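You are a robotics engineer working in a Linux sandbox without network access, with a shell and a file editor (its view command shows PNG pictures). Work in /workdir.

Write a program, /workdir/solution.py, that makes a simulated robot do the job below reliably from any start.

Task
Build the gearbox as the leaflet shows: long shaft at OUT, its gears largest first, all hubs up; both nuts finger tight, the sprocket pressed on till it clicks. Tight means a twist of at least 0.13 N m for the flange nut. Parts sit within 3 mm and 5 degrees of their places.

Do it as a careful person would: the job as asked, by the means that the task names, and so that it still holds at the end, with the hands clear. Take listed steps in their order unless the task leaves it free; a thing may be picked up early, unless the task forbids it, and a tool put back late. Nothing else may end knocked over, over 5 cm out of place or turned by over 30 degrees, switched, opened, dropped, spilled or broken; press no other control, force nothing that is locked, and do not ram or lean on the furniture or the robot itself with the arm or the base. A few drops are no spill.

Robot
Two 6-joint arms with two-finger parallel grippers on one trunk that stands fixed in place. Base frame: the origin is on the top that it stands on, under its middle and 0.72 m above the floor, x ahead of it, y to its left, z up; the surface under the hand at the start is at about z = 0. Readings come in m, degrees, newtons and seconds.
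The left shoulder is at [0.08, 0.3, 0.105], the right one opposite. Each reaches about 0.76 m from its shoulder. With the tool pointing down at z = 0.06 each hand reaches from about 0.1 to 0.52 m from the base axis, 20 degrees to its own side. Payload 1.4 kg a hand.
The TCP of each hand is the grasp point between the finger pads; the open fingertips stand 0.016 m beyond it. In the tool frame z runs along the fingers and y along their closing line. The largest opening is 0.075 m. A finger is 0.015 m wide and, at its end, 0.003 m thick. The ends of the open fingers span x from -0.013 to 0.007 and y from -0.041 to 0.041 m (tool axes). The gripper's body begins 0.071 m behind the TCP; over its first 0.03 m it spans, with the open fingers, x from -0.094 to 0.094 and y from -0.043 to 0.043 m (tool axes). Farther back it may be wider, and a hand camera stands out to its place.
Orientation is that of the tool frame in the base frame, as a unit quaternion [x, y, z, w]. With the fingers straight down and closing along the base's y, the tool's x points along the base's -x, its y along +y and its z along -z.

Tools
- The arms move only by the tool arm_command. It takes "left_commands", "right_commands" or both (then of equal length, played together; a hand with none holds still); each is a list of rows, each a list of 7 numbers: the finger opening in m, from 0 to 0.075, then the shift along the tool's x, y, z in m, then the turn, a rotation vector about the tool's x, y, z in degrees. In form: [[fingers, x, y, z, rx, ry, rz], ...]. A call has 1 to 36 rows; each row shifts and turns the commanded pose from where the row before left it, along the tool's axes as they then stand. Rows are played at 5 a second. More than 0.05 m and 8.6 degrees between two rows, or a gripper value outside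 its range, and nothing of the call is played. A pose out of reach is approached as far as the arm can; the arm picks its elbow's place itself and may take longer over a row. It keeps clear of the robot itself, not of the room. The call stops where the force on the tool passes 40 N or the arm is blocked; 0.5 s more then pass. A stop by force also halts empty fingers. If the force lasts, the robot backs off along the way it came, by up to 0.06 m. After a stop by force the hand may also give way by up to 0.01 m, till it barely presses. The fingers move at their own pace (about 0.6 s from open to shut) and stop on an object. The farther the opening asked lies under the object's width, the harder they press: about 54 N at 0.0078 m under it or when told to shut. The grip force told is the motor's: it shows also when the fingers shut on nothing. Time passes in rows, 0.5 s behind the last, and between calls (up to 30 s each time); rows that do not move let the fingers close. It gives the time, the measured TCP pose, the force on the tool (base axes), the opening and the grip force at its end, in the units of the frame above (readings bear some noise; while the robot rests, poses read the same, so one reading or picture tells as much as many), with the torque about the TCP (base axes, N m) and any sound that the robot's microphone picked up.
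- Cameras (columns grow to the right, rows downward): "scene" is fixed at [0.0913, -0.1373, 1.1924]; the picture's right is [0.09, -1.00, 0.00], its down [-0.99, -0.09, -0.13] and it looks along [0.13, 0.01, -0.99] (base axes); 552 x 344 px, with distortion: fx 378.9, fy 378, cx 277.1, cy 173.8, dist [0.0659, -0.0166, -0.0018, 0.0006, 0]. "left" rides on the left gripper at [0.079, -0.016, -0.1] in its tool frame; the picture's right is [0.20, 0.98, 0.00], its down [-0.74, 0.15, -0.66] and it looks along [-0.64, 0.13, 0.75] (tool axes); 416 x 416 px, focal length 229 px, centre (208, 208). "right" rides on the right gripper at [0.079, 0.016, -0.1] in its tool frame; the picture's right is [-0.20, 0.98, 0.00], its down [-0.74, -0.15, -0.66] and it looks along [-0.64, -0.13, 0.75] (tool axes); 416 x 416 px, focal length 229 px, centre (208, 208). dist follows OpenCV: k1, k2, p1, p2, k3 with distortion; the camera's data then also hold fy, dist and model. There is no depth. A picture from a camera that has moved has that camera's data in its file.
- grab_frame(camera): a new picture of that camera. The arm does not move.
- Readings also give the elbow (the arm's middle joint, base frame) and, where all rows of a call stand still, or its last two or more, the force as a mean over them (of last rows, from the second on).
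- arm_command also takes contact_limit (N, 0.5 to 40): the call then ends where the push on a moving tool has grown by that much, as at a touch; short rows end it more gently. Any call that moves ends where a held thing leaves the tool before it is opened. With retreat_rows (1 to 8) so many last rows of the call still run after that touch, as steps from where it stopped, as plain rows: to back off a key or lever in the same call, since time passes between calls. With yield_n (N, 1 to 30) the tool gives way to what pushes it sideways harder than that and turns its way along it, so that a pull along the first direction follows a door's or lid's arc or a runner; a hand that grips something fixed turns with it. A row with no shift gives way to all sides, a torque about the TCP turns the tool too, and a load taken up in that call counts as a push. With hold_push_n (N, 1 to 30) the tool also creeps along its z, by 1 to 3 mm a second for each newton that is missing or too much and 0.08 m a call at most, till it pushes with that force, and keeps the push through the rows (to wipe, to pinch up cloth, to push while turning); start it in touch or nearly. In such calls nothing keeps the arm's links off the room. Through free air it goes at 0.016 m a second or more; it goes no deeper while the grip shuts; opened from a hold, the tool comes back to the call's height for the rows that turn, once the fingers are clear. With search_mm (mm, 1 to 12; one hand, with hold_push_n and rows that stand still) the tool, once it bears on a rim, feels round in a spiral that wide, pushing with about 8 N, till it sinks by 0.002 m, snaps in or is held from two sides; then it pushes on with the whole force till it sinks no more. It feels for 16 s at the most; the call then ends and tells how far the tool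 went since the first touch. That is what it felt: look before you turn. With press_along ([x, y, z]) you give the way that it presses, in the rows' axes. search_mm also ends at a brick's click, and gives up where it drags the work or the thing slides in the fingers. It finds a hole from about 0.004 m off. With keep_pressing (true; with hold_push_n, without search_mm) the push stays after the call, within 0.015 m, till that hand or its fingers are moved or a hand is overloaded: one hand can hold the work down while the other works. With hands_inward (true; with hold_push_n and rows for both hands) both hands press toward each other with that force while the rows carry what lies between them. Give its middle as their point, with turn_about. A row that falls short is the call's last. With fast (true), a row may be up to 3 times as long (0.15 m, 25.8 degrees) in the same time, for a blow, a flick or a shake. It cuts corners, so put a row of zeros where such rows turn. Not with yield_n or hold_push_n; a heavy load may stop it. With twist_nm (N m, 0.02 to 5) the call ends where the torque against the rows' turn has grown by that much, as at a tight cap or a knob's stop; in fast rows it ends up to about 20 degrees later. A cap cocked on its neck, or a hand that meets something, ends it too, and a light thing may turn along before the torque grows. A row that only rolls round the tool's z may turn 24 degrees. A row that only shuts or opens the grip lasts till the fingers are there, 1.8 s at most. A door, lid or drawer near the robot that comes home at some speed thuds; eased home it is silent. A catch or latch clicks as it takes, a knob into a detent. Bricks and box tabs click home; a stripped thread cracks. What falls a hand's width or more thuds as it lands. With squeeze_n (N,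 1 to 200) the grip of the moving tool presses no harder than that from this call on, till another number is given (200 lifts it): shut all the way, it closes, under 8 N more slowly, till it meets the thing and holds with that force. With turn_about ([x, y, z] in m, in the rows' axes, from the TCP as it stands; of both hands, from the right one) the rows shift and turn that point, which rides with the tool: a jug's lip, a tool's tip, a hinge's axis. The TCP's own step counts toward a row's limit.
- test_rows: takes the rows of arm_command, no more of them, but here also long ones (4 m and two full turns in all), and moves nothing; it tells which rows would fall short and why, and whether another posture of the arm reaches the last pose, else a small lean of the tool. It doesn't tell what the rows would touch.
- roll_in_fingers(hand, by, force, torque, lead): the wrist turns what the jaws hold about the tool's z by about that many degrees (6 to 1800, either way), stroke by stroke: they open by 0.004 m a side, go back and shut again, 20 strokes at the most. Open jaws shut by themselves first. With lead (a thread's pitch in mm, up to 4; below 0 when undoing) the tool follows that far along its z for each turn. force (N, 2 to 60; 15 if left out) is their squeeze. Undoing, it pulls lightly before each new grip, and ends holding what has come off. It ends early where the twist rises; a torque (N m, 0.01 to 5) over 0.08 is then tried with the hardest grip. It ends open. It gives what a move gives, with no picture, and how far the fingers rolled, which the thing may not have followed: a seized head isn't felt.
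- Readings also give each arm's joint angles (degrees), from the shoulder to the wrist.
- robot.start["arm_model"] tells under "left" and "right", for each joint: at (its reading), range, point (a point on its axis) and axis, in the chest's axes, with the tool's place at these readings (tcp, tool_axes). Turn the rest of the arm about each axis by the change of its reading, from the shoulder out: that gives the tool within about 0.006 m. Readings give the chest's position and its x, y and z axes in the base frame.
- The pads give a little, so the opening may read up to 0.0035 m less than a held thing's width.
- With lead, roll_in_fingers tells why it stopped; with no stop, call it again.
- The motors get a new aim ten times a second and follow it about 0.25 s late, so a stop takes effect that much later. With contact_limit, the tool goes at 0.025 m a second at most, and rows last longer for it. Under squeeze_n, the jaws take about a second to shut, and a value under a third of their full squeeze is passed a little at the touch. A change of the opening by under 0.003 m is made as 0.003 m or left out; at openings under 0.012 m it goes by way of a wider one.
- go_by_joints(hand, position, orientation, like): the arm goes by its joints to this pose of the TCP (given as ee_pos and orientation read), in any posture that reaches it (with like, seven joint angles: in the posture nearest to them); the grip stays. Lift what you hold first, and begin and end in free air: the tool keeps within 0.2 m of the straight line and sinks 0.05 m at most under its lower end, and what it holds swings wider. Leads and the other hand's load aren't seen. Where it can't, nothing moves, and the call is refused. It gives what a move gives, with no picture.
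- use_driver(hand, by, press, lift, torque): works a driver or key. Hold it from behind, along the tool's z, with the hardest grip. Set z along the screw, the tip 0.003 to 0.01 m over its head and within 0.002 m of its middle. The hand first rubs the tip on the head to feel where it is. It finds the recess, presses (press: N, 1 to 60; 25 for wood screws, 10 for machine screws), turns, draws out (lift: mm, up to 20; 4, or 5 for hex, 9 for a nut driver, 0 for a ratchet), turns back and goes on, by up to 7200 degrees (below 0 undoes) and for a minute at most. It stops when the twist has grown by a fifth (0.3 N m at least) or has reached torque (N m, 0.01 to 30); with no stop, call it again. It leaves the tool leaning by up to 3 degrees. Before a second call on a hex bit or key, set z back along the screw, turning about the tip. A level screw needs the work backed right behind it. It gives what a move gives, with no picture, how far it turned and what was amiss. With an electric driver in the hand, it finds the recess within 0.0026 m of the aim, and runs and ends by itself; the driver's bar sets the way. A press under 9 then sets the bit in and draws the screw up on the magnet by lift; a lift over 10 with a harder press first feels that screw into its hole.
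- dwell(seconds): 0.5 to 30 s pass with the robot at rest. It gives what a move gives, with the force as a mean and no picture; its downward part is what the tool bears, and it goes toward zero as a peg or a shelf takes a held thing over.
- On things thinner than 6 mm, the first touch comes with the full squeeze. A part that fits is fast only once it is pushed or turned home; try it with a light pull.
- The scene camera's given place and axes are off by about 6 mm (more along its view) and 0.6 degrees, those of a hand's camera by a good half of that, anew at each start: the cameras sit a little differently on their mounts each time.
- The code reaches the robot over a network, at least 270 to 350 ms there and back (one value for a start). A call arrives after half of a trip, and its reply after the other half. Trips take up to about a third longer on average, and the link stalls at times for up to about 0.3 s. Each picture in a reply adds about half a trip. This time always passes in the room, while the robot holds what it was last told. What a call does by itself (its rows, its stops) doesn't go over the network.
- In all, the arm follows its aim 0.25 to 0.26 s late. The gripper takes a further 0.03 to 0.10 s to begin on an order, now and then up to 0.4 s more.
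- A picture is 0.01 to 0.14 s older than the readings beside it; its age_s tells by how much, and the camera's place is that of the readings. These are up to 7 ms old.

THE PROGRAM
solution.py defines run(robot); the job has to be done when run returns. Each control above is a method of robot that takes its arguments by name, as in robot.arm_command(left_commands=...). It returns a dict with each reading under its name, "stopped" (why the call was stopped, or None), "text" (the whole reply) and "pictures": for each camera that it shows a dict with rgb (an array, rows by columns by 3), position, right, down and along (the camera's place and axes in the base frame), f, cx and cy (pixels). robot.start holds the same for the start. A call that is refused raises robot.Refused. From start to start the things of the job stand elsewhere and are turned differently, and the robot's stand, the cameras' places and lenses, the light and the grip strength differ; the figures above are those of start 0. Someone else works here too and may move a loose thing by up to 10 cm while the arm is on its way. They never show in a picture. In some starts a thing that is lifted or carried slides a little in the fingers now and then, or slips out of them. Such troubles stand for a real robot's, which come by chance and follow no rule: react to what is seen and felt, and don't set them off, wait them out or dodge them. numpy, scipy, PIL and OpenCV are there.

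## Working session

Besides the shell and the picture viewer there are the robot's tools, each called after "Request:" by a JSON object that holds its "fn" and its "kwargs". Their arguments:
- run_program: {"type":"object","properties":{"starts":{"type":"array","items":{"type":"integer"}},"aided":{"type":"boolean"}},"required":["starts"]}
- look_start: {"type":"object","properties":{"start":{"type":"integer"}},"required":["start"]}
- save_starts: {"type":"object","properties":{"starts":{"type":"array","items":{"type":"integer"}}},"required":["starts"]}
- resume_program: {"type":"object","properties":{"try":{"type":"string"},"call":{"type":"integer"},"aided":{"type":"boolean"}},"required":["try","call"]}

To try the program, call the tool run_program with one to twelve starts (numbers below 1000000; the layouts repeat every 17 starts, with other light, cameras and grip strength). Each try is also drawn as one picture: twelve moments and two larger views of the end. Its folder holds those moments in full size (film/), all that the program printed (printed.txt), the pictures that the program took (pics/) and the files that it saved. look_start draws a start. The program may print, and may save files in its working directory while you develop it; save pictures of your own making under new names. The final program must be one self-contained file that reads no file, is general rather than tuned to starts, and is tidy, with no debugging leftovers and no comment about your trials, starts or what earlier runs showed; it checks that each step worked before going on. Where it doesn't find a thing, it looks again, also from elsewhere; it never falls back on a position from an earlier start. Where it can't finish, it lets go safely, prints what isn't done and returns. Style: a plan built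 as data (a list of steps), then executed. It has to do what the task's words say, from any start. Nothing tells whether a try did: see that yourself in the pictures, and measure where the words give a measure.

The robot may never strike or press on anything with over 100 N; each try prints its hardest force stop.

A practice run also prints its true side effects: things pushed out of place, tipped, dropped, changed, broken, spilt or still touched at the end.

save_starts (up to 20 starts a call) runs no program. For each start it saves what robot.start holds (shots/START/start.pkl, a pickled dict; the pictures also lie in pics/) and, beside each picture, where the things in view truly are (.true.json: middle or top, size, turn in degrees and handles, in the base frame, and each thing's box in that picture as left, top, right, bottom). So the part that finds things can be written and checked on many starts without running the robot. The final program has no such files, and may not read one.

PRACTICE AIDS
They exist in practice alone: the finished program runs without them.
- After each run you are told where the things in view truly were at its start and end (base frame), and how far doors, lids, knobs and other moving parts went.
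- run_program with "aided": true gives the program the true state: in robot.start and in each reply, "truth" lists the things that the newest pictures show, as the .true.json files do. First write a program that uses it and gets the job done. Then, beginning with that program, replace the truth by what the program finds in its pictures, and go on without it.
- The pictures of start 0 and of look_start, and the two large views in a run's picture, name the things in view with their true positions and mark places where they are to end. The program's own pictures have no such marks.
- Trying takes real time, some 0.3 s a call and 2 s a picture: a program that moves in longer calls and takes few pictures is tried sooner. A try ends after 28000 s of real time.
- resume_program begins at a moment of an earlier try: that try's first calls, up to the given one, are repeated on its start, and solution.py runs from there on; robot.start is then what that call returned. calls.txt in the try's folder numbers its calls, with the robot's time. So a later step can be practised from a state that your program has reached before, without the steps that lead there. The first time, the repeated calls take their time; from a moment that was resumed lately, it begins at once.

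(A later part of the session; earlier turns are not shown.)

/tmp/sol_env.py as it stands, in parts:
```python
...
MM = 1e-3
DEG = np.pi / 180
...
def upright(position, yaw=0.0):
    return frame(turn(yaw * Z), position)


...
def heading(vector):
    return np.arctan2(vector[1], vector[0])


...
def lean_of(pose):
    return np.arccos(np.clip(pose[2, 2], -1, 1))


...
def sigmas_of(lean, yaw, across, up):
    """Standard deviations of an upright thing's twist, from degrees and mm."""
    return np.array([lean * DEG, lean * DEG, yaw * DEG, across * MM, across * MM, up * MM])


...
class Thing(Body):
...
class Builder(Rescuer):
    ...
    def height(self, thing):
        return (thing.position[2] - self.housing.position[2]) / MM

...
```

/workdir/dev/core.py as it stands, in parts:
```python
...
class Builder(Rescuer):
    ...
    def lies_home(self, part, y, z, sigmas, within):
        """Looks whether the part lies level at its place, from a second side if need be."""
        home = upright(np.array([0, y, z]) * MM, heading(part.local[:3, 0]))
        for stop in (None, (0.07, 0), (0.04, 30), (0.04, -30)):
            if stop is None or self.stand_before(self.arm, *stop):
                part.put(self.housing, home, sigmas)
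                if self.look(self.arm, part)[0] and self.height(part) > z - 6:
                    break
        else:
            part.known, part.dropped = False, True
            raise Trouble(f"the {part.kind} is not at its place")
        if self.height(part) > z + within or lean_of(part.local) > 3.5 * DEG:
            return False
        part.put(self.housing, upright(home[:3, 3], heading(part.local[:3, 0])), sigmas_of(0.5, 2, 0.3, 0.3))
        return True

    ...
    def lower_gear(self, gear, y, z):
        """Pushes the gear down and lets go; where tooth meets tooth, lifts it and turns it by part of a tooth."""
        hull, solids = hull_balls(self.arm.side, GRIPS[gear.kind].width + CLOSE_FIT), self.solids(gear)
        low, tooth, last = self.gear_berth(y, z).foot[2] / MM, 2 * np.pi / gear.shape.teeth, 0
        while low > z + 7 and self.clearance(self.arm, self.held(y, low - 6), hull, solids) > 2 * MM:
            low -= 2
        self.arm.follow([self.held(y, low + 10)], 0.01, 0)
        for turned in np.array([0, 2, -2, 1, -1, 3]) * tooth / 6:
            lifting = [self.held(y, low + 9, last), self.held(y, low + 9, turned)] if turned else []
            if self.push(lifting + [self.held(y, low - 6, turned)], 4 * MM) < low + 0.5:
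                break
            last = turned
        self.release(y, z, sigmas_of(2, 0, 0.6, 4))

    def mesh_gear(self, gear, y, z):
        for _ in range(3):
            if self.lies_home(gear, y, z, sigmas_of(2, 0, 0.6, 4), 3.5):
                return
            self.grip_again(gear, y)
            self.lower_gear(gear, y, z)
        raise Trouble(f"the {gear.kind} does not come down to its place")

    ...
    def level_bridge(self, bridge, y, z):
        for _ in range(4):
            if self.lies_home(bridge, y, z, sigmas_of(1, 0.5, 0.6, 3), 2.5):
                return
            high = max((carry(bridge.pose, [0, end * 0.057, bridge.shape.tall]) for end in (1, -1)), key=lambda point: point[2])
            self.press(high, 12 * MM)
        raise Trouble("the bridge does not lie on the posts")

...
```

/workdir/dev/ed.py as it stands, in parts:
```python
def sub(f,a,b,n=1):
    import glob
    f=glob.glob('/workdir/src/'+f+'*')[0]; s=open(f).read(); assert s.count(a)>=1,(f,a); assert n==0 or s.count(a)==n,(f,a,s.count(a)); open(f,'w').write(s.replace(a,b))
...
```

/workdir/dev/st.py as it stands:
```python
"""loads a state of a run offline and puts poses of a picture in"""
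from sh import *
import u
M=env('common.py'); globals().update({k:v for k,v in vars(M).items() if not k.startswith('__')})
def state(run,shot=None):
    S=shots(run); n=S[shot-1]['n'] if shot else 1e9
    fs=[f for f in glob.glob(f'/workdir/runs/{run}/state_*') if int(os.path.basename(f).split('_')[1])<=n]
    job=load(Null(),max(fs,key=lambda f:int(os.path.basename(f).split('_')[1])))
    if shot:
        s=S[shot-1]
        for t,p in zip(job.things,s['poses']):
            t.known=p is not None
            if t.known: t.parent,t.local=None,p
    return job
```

```bash
cd /workdir; cat src/d_belief.py; cat src/g_search.py; cat dev/ed.py
```

```text
# -------------------------------------------------------------------- belief

class Belief:
    """The Kalman filter. Its members keep their own estimates and get a slot in the covariance."""

    SIZE = 216

    def __init__(self):
        self.spread = np.zeros((self.SIZE, self.SIZE))
        self.members = []

    def enrol(self, member, sigmas):
        first = self.members[-1].slot.stop if self.members else 0
        member.slot = slice(first, first + len(sigmas))
        self.members.append(member)
        self.reset(member, sigmas)

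    def reset(self, member, sigmas):
        self.fade(member.slot, 0.0)
        self.loosen(member.slot, sigmas)

    def fade(self, slot, kept):
        self.spread[slot] *= np.reshape(kept, (-1, 1))
        self.spread[:, slot] *= kept

    def loosen(self, slot, sigmas):
        self.spread[slot, slot] += np.diag(np.square(sigmas))

    def update(self, slope, noise, information, target):
        """Takes in a measurement of slope @ state + noise, given in information form."""
        shared = self.spread @ slope.T
        gain = shared @ np.linalg.inv(np.eye(len(slope)) + information @ (slope @ shared + noise))
        change = gain @ target
        self.spread -= gain @ information @ shared.T
        self.spread = (self.spread + self.spread.T) / 2
        for member in self.members:
            member.correct(change[member.slot])


def sigmas_of(lean, yaw, across, up):
    """Standard deviations of an upright thing's twist, from degrees and mm."""
    return np.array([lean * DEG, lean * DEG, yaw * DEG, across * MM, across * MM, up * MM])


class Body:
    """Something with an uncertain pose in its parent's frame; with no parent, in the base frame."""

    def __init__(self, belief, local, sigmas, parent=None):
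        self.belief, self.local, self.parent = belief, local, parent
        belief.enrol(self, sigmas)

    @property
    def pose(self):
        return self.parent.pose @ self.local if self.parent else self.local

    @property
    def position(self):
        return self.pose[:3, 3]

    def correct(self, change):
        self.local = twisted(self.local, change)

    def slope(self):
        """The derivative of its twist in the base frame by the filter's state."""
        if not self.parent:
            return np.eye(6, Belief.SIZE, self.slot.start)
        outer = self.parent.pose
        slope = lever(outer[:3, :3] @ self.local[:3, 3]) @ self.parent.slope()
        slope[:, self.slot] = both_parts(outer[:3, :3])
        return slope

    def slope_against(self, other):
        return self.slope() - lever(self.position - other.pose[:3, 3]) @ other.slope()

    def doubt_against(self, other):
        """The standard deviation of its level position as seen from the other."""
        slope = self.slope_against(other)[3:5]
        return np.sqrt(np.linalg.eigvalsh(slope @ self.belief.spread @ slope.T)[-1])

    def put(self, parent, local, sigmas):
        self.parent, self.local = parent, local
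        self.belief.reset(self, sigmas)


class Thing(Body):
    def __init__(self, belief, kind):
        super().__init__(belief, np.eye(4), np.zeros(6))
        self.kind, self.shape = kind, SHAPES[kind]
        self.known = self.dropped = self.fallen = False

    def put(self, parent, local, sigmas):
        super().put(parent, local, sigmas)
        self.known = True

    @property
    def leaning(self):
        return lean_of(self.pose) > 20 * DEG

    @property
    def may_have_fallen(self):
        return self.shape.fallen and (self.dropped or self.shape.slender)

    def solids(self):
        """Its cylinders in the base frame."""
        if self.leaning:
            points = carry(self.pose, self.shape.rims)
            return np.c_[points[:, :2], np.full(len(points), 3 * MM), points[:, 2] - 3 * MM, points[:, 2] + 3 * MM]
        solids = np.reshape(self.shape.solids, (-1, 5)) * MM
        middles = carry(self.pose, np.c_[solids[:, :2], solids[:, 3:].mean(1)])
        halves = (solids[:, 4] - solids[:, 3]) / 2
        return np.c_[middles[:, :2], solids[:, 2], middles[:, 2] - halves, middles[:, 2] + halves]


class Hand:
    """Where a tool truly is. Each joint errs by an offset, a give under load, a scale and a drift."""

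    OFFSET = np.array([2.5, 2.5, 2.5, 2.5, 2.5, 2.5]) * DEG
    GIVE = np.array([0.0, 0.15, 0.3, 0.5, 0.5, 0.0]) * DEG
    SCALE = np.array([0.6, 0.6, 0.6, 0.6, 0.6, 0.6]) * DEG
    DRIFT = np.array([0.2, 0.15, 0.15, 0.25, 0.25, 0.25]) * DEG

    def __init__(self, belief, start, side):
        self.belief, self.side, self.linkage = belief, side, Linkage(start, side)
        self.errors = np.zeros((4, 6))
        belief.enrol(self, np.r_[self.OFFSET, self.GIVE, self.SCALE, self.DRIFT])
        self.home = self.joints = self.linkage.from_reading(start[side + "_joint angles"])
        self.width = start[side + "_width"]
        self.mount, self.bias = inverse(self.reading(start)) @ View(start["pictures"][side]).told, np.zeros(3)
        self.camera = Body(belief, self.mount, np.repeat([0.25 * DEG, 3 * MM], 3), self)
        self.read(self.reading(start))

    def reading(self, reply):
        return frame(Rotation.from_quat(reply[self.side + "_orientation"]).as_matrix(), reply[self.side + "_ee_pos"])

    def read_camera(self, view):
        """Takes in the pose that comes with a picture, and learns by how much the readings differ from it."""
        told = view.told @ inverse(self.mount)
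        self.bias = self.bias + 0.6 * np.clip((told - self.told)[:3, 3], -0.8 * MM, 0.8 * MM)
        self.read(told)

    def factors(self, joints):
        loads = self.linkage.loads(*self.linkage.forward(joints)[1:])
        return np.array([np.ones(6), loads, joints - self.home, np.ones(6)])

    def read(self, told):
        """Takes in the tool's pose as the motors tell it."""
        joints = self.linkage.solve(told)
        kept = np.exp(-abs(joints - self.joints) / (20 * DEG) - length(joints - self.joints) / (120 * DEG))
        drift = slice(self.slot.stop - 6, self.slot.stop)
        self.belief.fade(drift, kept)
        self.belief.loosen(drift, self.DRIFT * np.sqrt(1 - kept ** 2))
        self.errors[3] *= kept
        self.told, self.joints, self.now = told, joints, self.factors(joints)
        self.correct(np.zeros(24))

    def correct(self, change):
        self.errors += change.reshape(4, 6)
        self.pose, spots, hinges = self.linkage.forward(self.joints + (self.errors * self.now).sum(0))
        self.by_joints = np.hstack([hinges, np.cross(hinges, spots[6] - spots[:6])]).T

    def slope(self):
        slope = np.zeros((6, Belief.SIZE))
        slope[:, self.slot] = np.tile(self.by_joints, 4) * self.now.ravel()
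        return slope

    def joints_for(self, pose):
        """What the joints read when the tool truly has this pose."""
        joints = self.linkage.solve(pose)
        return joints - (self.errors * self.factors(joints - self.errors[0])).sum(0)


# -------------------------------------------------------------------- search

PART_KINDS = list(dict.fromkeys(KINDS[3:]))


def window_of(shape):
    """How far a thing may be from where the votes put it."""
    return sigmas_of(0.5, 2 if shape.period >= np.pi else 30 * bool(shape.period), 2, 1)


@dataclass(frozen=True)
class Outlook:
    """A pose of a hand, its camera's view from there, and how well that shows each cell of the bench."""
    arm: Arm
    pose: np.ndarray
    view: View
    quality: np.ndarray


class Scout(Room):
    """Finds the housing, the leaflet and the parts with the hands' cameras."""

    def __init__(self, robot):
        super().__init__(robot)
        self.cells, self.outlooks, self.mistakes = None, [], []

    def draw_in(self, arm, inward=0.0, tilt=10 * DEG):
        """Lifts the hand and draws it toward the arm's foot, which needs no knowledge of the room."""
        goal = arm.poised(-np.sign(arm.foot[1]) * inward, NEAREST, tilt=tilt)
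        up = self.column(arm, arm.pose, 0.19)
        arm.follow(up + self.sweep(arm, up[-1], goal) + [goal])
        arm.learn_trail(0.9)

    def spot_housing(self, arm):
        """Goes through a new picture for the housing, allowing that the camera looks higher or lower than told."""
        view, shape = self.picture(arm), self.housing.shape
        believed, outward = view.pose, level(heading(arm.pose[:3, 3] - arm.foot))
        for pitch in np.array([0, 4, -4]) * DEG:
            view.pose = twisted(believed, np.r_[np.cross(Z, outward) * pitch, 0, 0, 0])
            for _, pose in candidates([Overhead(view, arm.foot + 0.36 * outward, 0.3, 0.004)], shape, 5):
                match = Outline(view, shape, pose, []).match(np.diag(sigmas_of(4, 4, 8, 15) ** 2))
                if match and match.share > 0.65 and match.count > 300:
                    seen = believed @ inverse(view.pose) @ twisted(pose, match.twist)
                    guess = upright(seen[:3, 3] * [1, 1, 0], heading(seen[:3, 0]))
                    half_turn = upright([0, 0, 0], np.pi * (guess[0, 0] < 0))
                    self.housing.put(None, guess @ half_turn, sigmas_of(0.02, 10, 100, 0.1))
                    information = np.diag(sigmas_of(1, 1, 6, 6) ** -2)
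                    self.belief.update(self.housing.slope_against(arm.camera), self.MATCH_NOISE, information,
                                       information @ twist_between(guess, seen))
                    return True
        return False

    def find_housing(self):
        for arm in self.arms:
            self.draw_in(arm, 10 * DEG)
        for tilt, inward, arm in itertools.product((10, 22), (10, 40, -20, 65), self.arms):
            self.draw_in(arm, inward * DEG, tilt * DEG)
            if self.spot_housing(arm):
                return
        raise Trouble("found no housing")

    def find_leaflet(self, views):
        """Goes through views of the housing, with their poses in its frame, for the leaflet behind it."""
        overheads = [Overhead(view, [0.22, 0], 0.45, 0.004) for view in views]
        for score, pose in candidates(overheads, self.leaflet.shape, 20, np.arange(-21, 22, 1.5) * DEG):
            if score > 0.3 and LEAFLET_ZONE < pose[0, 3] < BENCH_BACK * MM:
                return self.leaflet.put(self.housing, pose, np.zeros(6))

    def stand_before(self, arm, back, roll):
        """Takes the hand that far before the housing, rolled by so many degrees, if there is room."""
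        toward = self.housing.position - arm.foot
        pose = arm.poised(heading(toward), max(length(toward) - back, NEAREST), roll * DEG, 10 * DEG)
        if pose is None or self.clearance(arm, pose, self.hull(arm), self.solids()) < 0.015:
            return False
        self.travel(arm, pose)
        return True

    def get_bearings(self, arm, stops):
        """Learns how the arm errs from looks at the housing; gives the views that showed it, in its frame."""
        self.park(self.other(arm))
        views = []
        for stop in stops:
            if self.stand_before(arm, *stop) and self.look(arm, self.housing)[0]:
                views.append(self.view.posed(inverse(self.housing.pose) @ self.view.pose))
                if self.leaflet.known:
                    self.discover(arm)
        return views

    def vacant(self, point, view, *but):
        """Whether a part could stand there, in plain sight."""
        x, y, _ = carry(inverse(self.housing.pose), point) / MM
        sight = np.linspace(point, view.eye, 30)
        return (BENCH_FRONT < x < BENCH_BACK and abs(y) < BENCH_HALF and self.leaflet_gaps(sight).min() > 0.005
                and gaps(np.array([[*point[:2], 0.008, 0]]), self.solids(*but)) > 0.006)

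    def likeness(self, shape, pose, vote):
        """How much the last picture looks like a thing of that shape there."""
        score = vote * self.view.paint_match(shape, pose)
        if shape.teeth and score > 0.2:
            score *= 2 * self.view.teeth_match(shape, pose)
        match = score > 0.2 and Outline(self.view, shape, pose, self.solids(self.rack, *self.parts)).match(np.diag(window_of(shape) ** 2))
        return score * match.share ** 2 if match and match.count >= 14 else 0.0

    def discover(self, arm):
        """Goes through the last picture for parts that are not known to be where it shows them."""
        view, found = self.view, []
        overhead = Overhead(view, view.aim, 0.26, 0.002)
        for kind in PART_KINDS:
            for vote, pose in candidates([overhead], SHAPES[kind], 8):
                pose = shifted(pose, ("shaft" in kind) * RACK_FOOT * MM * Z)
                found.append((self.likeness(SHAPES[kind], pose, vote), kind, pose))
        for score, kind, pose in sorted(found, key=lambda entry: -entry[0]):
            spot = pose[:3, 3]
            rival = max((other for other, name, at in found if name != kind and length(at[:3, 3] - spot) < 0.02), default=0)
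            astray = [part for part in self.parts if part.kind == kind and not self.seen.get(part) and not (part.dropped and "shaft" in kind) and
                      (not part.known or not part.parent and length(part.position - spot) < 0.16)]
            if score > max(0.2, rival + 0.06) and astray:
                if score > rival + 0.3:
                    self.forget_others(kind, spot)
                part = min(astray, key=lambda part: (not part.known or length(part.position - spot) > 0.03, part.known))
                if self.vacant(spot, view, part, *[self.rack] * ("shaft" in kind)) and not (part.dropped and self.distrust(part, pose) < 1):
                    self.adopt(arm, part, pose)
        shafts = self.named("long shaft"), self.named("short shaft")
        if not self.rack.known and all(shaft.known for shaft in shafts):
            first, second = (shaft.position * [1, 1, 0] for shaft in shafts)
            self.rack.put(None, upright((first + second) / 2, heading(second - first) - np.pi / 2), sigmas_of(0.05, 3, 10, 0.2))

    def forget_others(self, kind, spot):
        """Forgets a loose part of another kind that was believed to stand there."""
        for part in self.parts:
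            if part.kind != kind and not part.parent and not part.fallen and length(part.position - spot) < 0.02:
                part.local, part.known = np.eye(4), False

    def adopt(self, arm, part, pose):
        window = window_of(part.shape)
        part.put(None, pose, sigmas_of(0.3, window[2] / DEG, 100, 0.3))
        self.seen[part] = part.known = bool(self.sight(arm, self.view, part, window))
        part.fallen = False
        self.view.pose = arm.camera.pose

    def coverage(self, view, points, solids):
        """How well a view shows a part at each of these points."""
        sight = view.eye - points
        quality = np.clip((0.48 - length(sight)) / 0.12, 0, 1) * np.clip((sight[:, 2] / length(sight) - 0.45) / 0.25, 0, 1)
        for offset in (X, -X, Y, -Y):
            near = np.flatnonzero(quality)
            if len(near):
                quality[near] *= view.shows(view.project(points[near] + 0.03 * offset))
        near = np.flatnonzero(quality)
        quality[near] *= ~hidden_by(points[near], view.eye, solids, -0.008)
        quality[near] *= self.leaflet_gaps(np.linspace(points[near], view.eye, 12)).min(0) > 0.005
        return quality

    def plan_outlooks(self):
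        """Lists the poses from which a hand can look at the bench, with what each would show."""
        grid = itertools.product(range(BENCH_FRONT + 20, BENCH_BACK - 10, 30), range(30 - BENCH_HALF, BENCH_HALF, 30), [10])
        cells, solids = carry(self.housing.pose, np.array(list(grid)) * MM), self.solids(*self.parts)
        self.cells = np.array([cell for cell in cells if self.leaflet_gaps(cell) > 0.02 and gaps(np.array([[*cell, 0]]), solids) > 0.01])
        for arm in self.arms:
            blank, hull = View(self.robot.start["pictures"][arm.side]).posed(arm.camera.pose), hull_balls(arm.side, OPEN)
            blank.hide_gripper(arm.pose, OPEN)
            for swing, reach, roll in itertools.product(np.arange(-130, 131, 15) * DEG, np.arange(0.18, 0.55, 0.07), np.arange(-90, 91, 45) * DEG):
                pose = arm.poised(swing, reach, roll)
                if pose is not None and self.clearance(arm, pose, hull, solids) > 0.03:
                    view = blank.posed(pose @ arm.camera.local)
                    self.outlooks.append(Outlook(arm, pose, view, self.coverage(view, self.cells, solids)))

    def effort(self, outlook):
        arm, other = outlook.arm, self.other(outlook.arm)
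        twist = twist_between(arm.pose, outlook.pose)
        return 1 + length(twist[:3]) / 5 + length(twist[3:]) + (other.miss(self.rests[other]) > 0.03) / 2

    def look_from(self, outlook):
        """Goes there and looks for parts; tells whether it got there."""
        arm = outlook.arm
        try:
            self.park(self.other(arm))
            arm.opening = OPEN
            self.travel(arm, outlook.pose)
        except Trouble:
            return False
        self.look(arm)
        self.discover(arm)
        return True

    def relief(self, part, grid):
        """The least and the most height at which a fallen part could rest on each cell."""
        solids = np.vstack([thing.solids() for thing in self.known(part, self.leaflet)])
        broad = solids[(solids[:, 2] > 0.015) | (solids[:, 4] < 0.04)] + [0, 0, 0, 0, 0.01]
        tops = heights(grid, self.solids(part, self.rack), -4 * MM) + np.float32(self.leaflet_gaps(grid + 0.02 * Z) < -0.005)
        return tops, heights(grid, broad, 4 * MM)

    def misplace(self, part):
        """Notes that a part is not as it was believed to be."""
        part.known = False
        self.mistakes.append((part, part.pose))

    def distrust(self, part, pose):
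        """A factor for a find that has proved wrong before, or that is the other shaft."""
        poses = [wrong for thing, wrong in self.mistakes if thing is part and part.dropped]
        poses += 3 * [other.pose for other in self.parts if other is not part and other.shape.slender and part.shape.slender]
        return 0.8 ** sum(length((wrong - pose)[:2, 3]) < 0.02 and wrong[:3, 2] @ pose[:3, 2] > 0.9 for wrong in poses)

    def plausibility(self, part, pose):
        """A factor against a pose that hangs in the air or passes through something, as where a rim or post is taken for a shaft."""
        shape, solids = part.shape, self.solids(part)
        if not shape.slender:
            return 1.0 if bedded(shape, pose, 0) is not None or gaps(specks(carry(pose, shape.rims)), solids) < 5 * MM else 0.6
        spine = specks(carry(pose, np.outer(np.linspace(0.008, shape.tall - 0.008, 20), Z)))
        holes = [carry(thing.pose, np.array([0, side * y, z]) * MM) for side in (1, -1)
                 for thing, y, z in ((self.rack, RACK_Y, RACK_TOP), (self.housing, SEAT_Y, SEAT_FLOOR + BEARING_TALL))]
        stuck = length(holes - carry(pose, SHAFT_PIN * MM * Z)).min() < 12 * MM
        borne = all(min(gaps(half, solids), half[:, 2].min()) < 17 * MM for half in np.split(spine, 2))
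        return float(gaps(spine, self.solids(part, self.rack)) > 2 * MM and (stuck or borne or bedded(shape, pose, 0) is not None))

    def inspect(self, part, point):
        """Looks at a place from three sides for a part that may lie any way up; gives its possible poses with their scores."""
        solids, shape, views, eyes, taken = self.solids(part), part.shape.lying, [], [], []
        spots = point * [1, 1, 0] + np.array(list(itertools.product(*[np.arange(-2, 3) * 0.02] * 2, [0.02])))
        spots[:, 2] += heights(spots, solids, 0.008)
        worths = [self.coverage(outlook.view, spots, solids).mean() / self.effort(outlook) ** 0.3 for outlook in self.outlooks]
        while len(views) < 3 and len(eyes) < 6 and not part.known:
            apart = [min([1, *(length(outlook.view.eye - eye) / 0.15 for eye in eyes)]) for outlook in self.outlooks]
            outlook = self.outlooks[np.argmax(np.multiply(worths, apart))]
            eyes.append(outlook.view.eye)
            if self.look_from(outlook):
                views.append(self.view)
                taken += [other.shape.middle(other.pose) for other in self.parts if self.seen.get(other) and not other.parent]
        if part.known or not views or not part.may_have_fallen:
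            return []
        overheads = [Overhead(view, point, 0.09 + shape.tall / 2, 2 * MM + shape.tall / 150) for view in views]
        found, each = [], 16 if part.kind == "nut" else 4  # the votes hardly tell which way up so small a part lies
        for vote, pose in fallen_candidates(overheads, shape, *self.relief(part, overheads[0].grid), 6 * each, each):
            if fallen_paint(views, shape, pose) > 0.1 and all(length(shape.middle(pose) - middle) > 0.01 for middle in taken):
                likeness, pose = fit_fallen(views, shape, pose, solids)
                found.append((vote * likeness * self.distrust(part, pose) * self.plausibility(part, pose), pose))
        return found

    def adopt_fallen(self, part, pose):
        shape, solids = part.shape, self.solids(part)
        if part.kind == "bearing" and pose[2, 2] < 0:
            pose = pose @ frame(DOWN, shape.tall * Z)
        middle = shape.middle(pose)
        rest = bedded(shape, pose, heights(middle, solids[solids[:, 4] < middle[2]], 0) if part.kind == "nut" else 0.0)
        part.put(None, *((pose, sigmas_of(4, 4, 4, 3)) if rest is None else (rest, sigmas_of(1, 4, 4, 0.7))))
        part.dropped, part.fallen = True, part.leaning or not shape.slender

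    def hunches(self, part):
        """Places in the last picture that look somewhat like the part, upright or fallen."""
        view, shape = self.view, part.shape.lying
        if not part.may_have_fallen:
            found = candidates([Overhead(view, view.aim, 0.26, 0.002)], shape, 2)
            return [pose[:3, 3] for vote, pose in found if vote > 0.28 and self.vacant(pose[:3, 3], view)]
        overhead = Overhead(view, view.aim, 0.26, 3 * MM)
        tops, supports = self.relief(part, overhead.grid)
        found = fallen_candidates([overhead], shape, tops, 0 * supports, 12, 4)
        return [shape.middle(pose) for vote, pose in found if vote * fallen_paint([view], shape, pose) > 0.5
                and self.vacant(shape.middle(pose) * [1, 1, 0], view)]

    def survey_bench(self, chances, looks):
        """Looks again and again where the chances left are best; yields after each look."""
        outlooks = list(self.outlooks)
        for _ in range(looks):
            outlook = outlooks.pop(int(np.argmax([chances @ outlook.quality / self.effort(outlook) for outlook in outlooks])))
            if self.look_from(outlook):
                chances = chances * (1 - 0.9 * self.coverage(self.view, self.cells, self.solids(*self.parts)))
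                yield

    def leads(self, part, inspected):
        """Places to inspect for a part: where it was lost, what looks like it on the bench, and the housing."""
        around, chances = part.position, np.ones(len(self.cells))
        if around.any():
            chances = np.exp(-length(self.cells - around * [1, 1, 0]) / 0.1)
            yield from [around] + [self.housing.position] * int(length((around - self.housing.position)[:2]) < 0.14)
        for _ in self.survey_bench(chances, 22):
            if part.known:
                return
            yield from self.hunches(part)[:2] if len(inspected) < 8 else ()
        yield from carry(self.housing.pose, np.array([[0, 0, 0], [0.08, 0.07, 0], [0.08, -0.07, 0]]))

    def search(self, part):
        """Follows the leads for a lost part. A faint find counts only in the end, and much looks faintly like a shaft."""
        inspected, score, pose, faint = [], 0, None, 0.2 if part.shape.slender else 0.13
        for point in self.leads(part, inspected):
            if all(length((point - other)[:2]) > 0.05 for other in inspected):
                inspected.append(point)
                score, pose = max([(score, pose), *self.inspect(part, point)], key=lambda entry: entry[0])
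            if part.known or score > faint + 0.08:
                break
        if not part.known and score > faint:
            self.adopt_fallen(part, pose)

    def survey(self):
        self.find_housing()
        for arm in self.arms:
            self.choose_rest(arm)
        for stops in (((0.12, 0), (0.06, 0), (0.04, 25), (0.06, -25)), ((0.15, 15), (0.15, -15), (0.02, 40), (0.02, -40))):
            views = self.get_bearings(self.arm, stops)
            if len(views) > 1:
                self.find_leaflet(views)
            if self.leaflet.known:
                break
        else:
            raise Trouble("the hand's camera does not show the housing with a leaflet behind it")
        self.get_bearings(self.other(self.arm), ((0.2, 0), (0.17, 25), (0.2, -25)))
        self.plan_outlooks()
        for _ in self.survey_bench(np.ones(len(self.cells)), 16):
            if all(part.known for part in self.parts):
                break
def sub(f,a,b,n=1):
    import glob
    f=glob.glob('/workdir/src/'+f+'*')[0]; s=open(f).read(); assert s.count(a)>=1,(f,a); assert n==0 or s.count(a)==n,(f,a,s.count(a)); open(f,'w').write(s.replace(a,b))
def cut(f,a,b,new):
    """replaces from a up to (not including) b"""
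    import glob
    f=glob.glob('/workdir/src/'+f+'*')[0]; s=open(f).read(); assert s.count(a)==1,(f,a,s.count(a)); i=s.index(a); j=s.index(b,i+1) if b else len(s); open(f,'w').write(s[:i]+new+s[j:])
```

```bash
cd /workdir/dev; cat > e60.py <<'EOF'
from ed import *
sub('d_belief','''class Thing(Body):
    def __init__(self, belief, kind):
''','''class Thing(Body):
    doubts = 0

    def __init__(self, belief, kind):
''')
sub('i_ass','''        """Looks whether the part lies level at its place, from a second side if need be."""
        home = upright(np.array([0, y, z]) * MM, heading(part.local[:3, 0]))
        for stop in (None, (0.07, 0), (0.04, 30), (0.04, -30)):
''','''        """Looks whether the part lies level at its place, from a second side if need be.

        The more often it has been pressed home in vain, the more the pictures may be at fault.
        """
        home, leeway = upright(np.array([0, y, z]) * MM, heading(part.local[:3, 0])), min(1 + part.doubts / 10, 1.8)
        for stop in (None, (0.07, 0), (0.04, 30), (0.04, -30))[part.doubts % 2:]:
''')
sub('i_ass','''        if self.height(part) > z + within or lean_of(part.local) > 3.5 * DEG:
            return False
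''','''        if self.height(part) > z + leeway * within or lean_of(part.local) > leeway * 3.5 * DEG:
            part.doubts += 1
            return False
''')
sub('i_ass','sigmas_of(2, 0, 0.6, 4), 3.5):','sigmas_of(2, 0, 0.6, 4), 4):')
sub('i_ass','sigmas_of(1, 0.5, 0.6, 3), 2.5):','sigmas_of(1, 0.5, 0.6, 3), 3.5):')
sub('i_ass','4 * MM) < low + 0.5:','4 * MM) < low + 2:')
EOF
python e60.py; cat x17.py; cat t56.py; cat t57.py; cat fl.py
```

```text
# ---- flip tests: a part is laid upside down with the hand, then has to be stood up again
def upset(job, part, rng):
    for tilt, arm in itertools.product(np.array([45, 40, -42, -36]) * DEG, job.arms):
        g = job.best_grasp(arm, part, job.berth_of(part), tilt)
        if not g or g.cost > 7: continue
        job.pick(part, g)
        hull, solids = hull_balls(arm.side, min(arm.width + WIDE_SPARE, OPEN)), job.solids(part)
        body = np.c_[carry(part.local, part.shape.rims), np.full(len(part.shape.rims), 0.011)]
        spots = job.free_spots(part, [job.arm, arm])[:8]; rng.shuffle(spots)
        for pitch, spot, yaw in itertools.product(np.sign(tilt) * np.array([104, 98, 92]) * DEG, spots, ALL_ROUND):
            pose = job.pitched(arm, pitch); drop = shortfall(pose, hull); place = upright(spot + drop * Z, yaw); pose = place @ pose
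            if drop < .035 and arm.slack(pose) > 4 * DEG and job.column(arm, pose, 0.17) and job.room_behind(arm, pose, np.vstack([hull, body]), solids) > 4 * MM:
                job.put_down(arm, place, pitch, WIDE_SPARE); arm.withdraw([backed(arm.pose, d) for d in WAY_OUT]); part.dropped = True
                log('DROP', part.kind); return True
        job.set_aside(arm); return False
    log('NODROP', part.kind)
def run(robot):
    robot = Tap(robot); job = Job(robot); rng = np.random.default_rng(int(robot.start['left_ee_pos'][0] * 1e5))
    try:
        job.survey()
        parts = [p for p in job.parts if p.known and p.kind not in ('long shaft', 'short shaft', 'bridge', 'bearing')]; rng.shuffle(parts); count = 0
        parts.sort(key=lambda p: 0 if p.kind in ('nut', 'sprocket') else 1 if 'small' in p.kind else 1.5 if rng.random() < .7 else .5)
        for part in parts:
            if count >= 6: break
            save(job, str(count)); log('==', part.kind, job.arm.reply['t'], 'call', robot.n)
            try:
                if not upset(job, part, rng): continue
            except Trouble as e: log('PRINT inject', e)
            count += 1; n0 = robot.n; ok = False
            for attempt in range(5):
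                try:
                    [job.draw_back(a) for a in job.arms]
                    for arm in job.arms: job.set_aside(arm)
                    job.recover(part, PLAN[0]); job.pick(part, min(filter(None, (job.best_grasp(a, part, job.berth_of(part), t) for a in job.arms for t in TILTS)), key=lambda g: g.cost))
                    ok = True; break
                except SETBACKS as e: log('PRINT', e)
                except Lost as e: log('PRINT', e); break
            log('RESULT', part.kind, ok, 'calls', robot.n - n0, mm(part.position), tr(job, part))
            for a in job.arms: job.draw_back(a); job.set_aside(a)
    finally: pickle.dump(SHOTS, open('shots.pkl', 'wb'))
from st import *
def hold(job,arm,part,alpha):
    axes=tool_axes(0,alpha*DEG).T
    part.put(arm,frame(axes,PINCH*[1,0,1]-axes[:,2]*part.shape.tall*.3),sigmas_of(1,1,1,1)); arm.held=part; arm.width=2*part.shape.solids[0][2]*MM
if __name__=='__main__':
  job=state('042_start123',None)
  job=load(Null(),sorted(glob.glob('/workdir/runs/042_start123/state_*_7.pkl'))[0]); part=job.named('large yellow gear'); arm=job.arms[0]
  for alpha in (-134,134):
    hold(job,arm,part,alpha); hull=hull_balls(arm.side,min(arm.width+WIDE_SPARE,OPEN))
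    for pitch in np.sign(alpha)*np.array([76,72,68,64]):
        pose=job.pitched(arm,pitch*DEG); drop=shortfall(pose,hull); row=[]
        for r in np.arange(.14,.66,.04):
            n=0
            for yaw in ALL_ROUND:
                p=upright(arm.foot+r*level(-30*DEG)+drop*Z,yaw)@pose
                if arm.slack(p)>4*DEG and job.column(arm,p,.17) and job.room_behind(arm,p,hull,STAND)>4*MM: n+=1
            row.append(n)
        print(alpha,pitch,'tilt %.0f drop %.0f'%(np.arccos(-pose[2,2])/DEG,drop/MM),row)
  print(np.arange(.14,.66,.04).round(2)); print([(mm(s[:2]).tolist(),round(length(s-arm.foot),2)) for s in job.free_spots(part,[job.arm,arm])])
from t56 import *
job=load(Null(),sorted(glob.glob('/workdir/runs/042_start123/state_*_7.pkl'))[0]); part=job.named('large yellow gear'); arm=job.arms[0]
print(arm.errors[0]/DEG, arm.linkage.limits.T/DEG)
R=np.arange(.10,.62,.04); print(R.round(2))
hull=hull_balls(arm.side,OPEN)
for tilt in (-30,-38,-46,-52,-58,-62,-66):
    row=[]
    for r in R:
        best=(-99,0,0); n=0
        for aside in np.arange(-180,180,5):
            p=frame(tool_axes((-30+aside)*DEG,tilt*DEG),arm.foot+r*level(-30*DEG)); p=shifted(p,max(shortfall(p,hull),.02)*Z)
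            s=arm.slack(p)/DEG
            if s>0:
                ok=job.room_behind(arm,p,hull,STAND)>4*MM; n+=ok and s>4
                if ok: best=max(best,(s,aside,0))
        row.append('%2d/%2.0f@%-4d'%(n,*best[:2]) if best[0]>0 else '   -      ')
    print(tilt,'z%.0f'%(p[2,3]/MM),*row)
"""fl.py RUN : short account of flip tests"""
import sys,glob,re
for d in sorted(glob.glob('/workdir/runs/%s_*'%sys.argv[1])):
    print('#',d.split('/')[-1]); out=''
    for l in open(d+'/log.txt'):
        t=re.search(r'true .* tilt (\d+)',l); t=t[1] if t else '?'
        if l.startswith('=='): out+='\n'+re.sub(r' [\d.]+ call','',l[3:].strip())+': '
        elif 'pick_fallen' in l and '!!' not in l: out+='P(%s a%s w%s) '%(re.search(r'lean (\d+)',l)[1],re.search(r'alpha (\S+)',l)[1],re.search(r' w (\S+)',l)[1])
        elif ' put_down [' in l: m=re.search(r'\[(.*?)\].*pitch (\S+)',l); out+='D(%s d%.0f) '%(m[2],float(m[1].split()[2]))
        elif ' inspect ' in l and '!!' not in l: out+='I(%s|%s) '%('up' if '-> True' in l else re.search(r'lean (\d+)',l)[1]+'@'+re.search(r'score 0?(\S+)',l)[1],t)
        elif l.startswith('PRINT'): out+='!'+l[6:].strip().replace('the ','')[:46]+'! '
        elif l.startswith('RESULT'): out+='=> '+re.search(r'(True|False) calls \d+',l)[0]+' t'+t
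        elif 'CRASH' in l: out+='CRASH '
    print(out)
```

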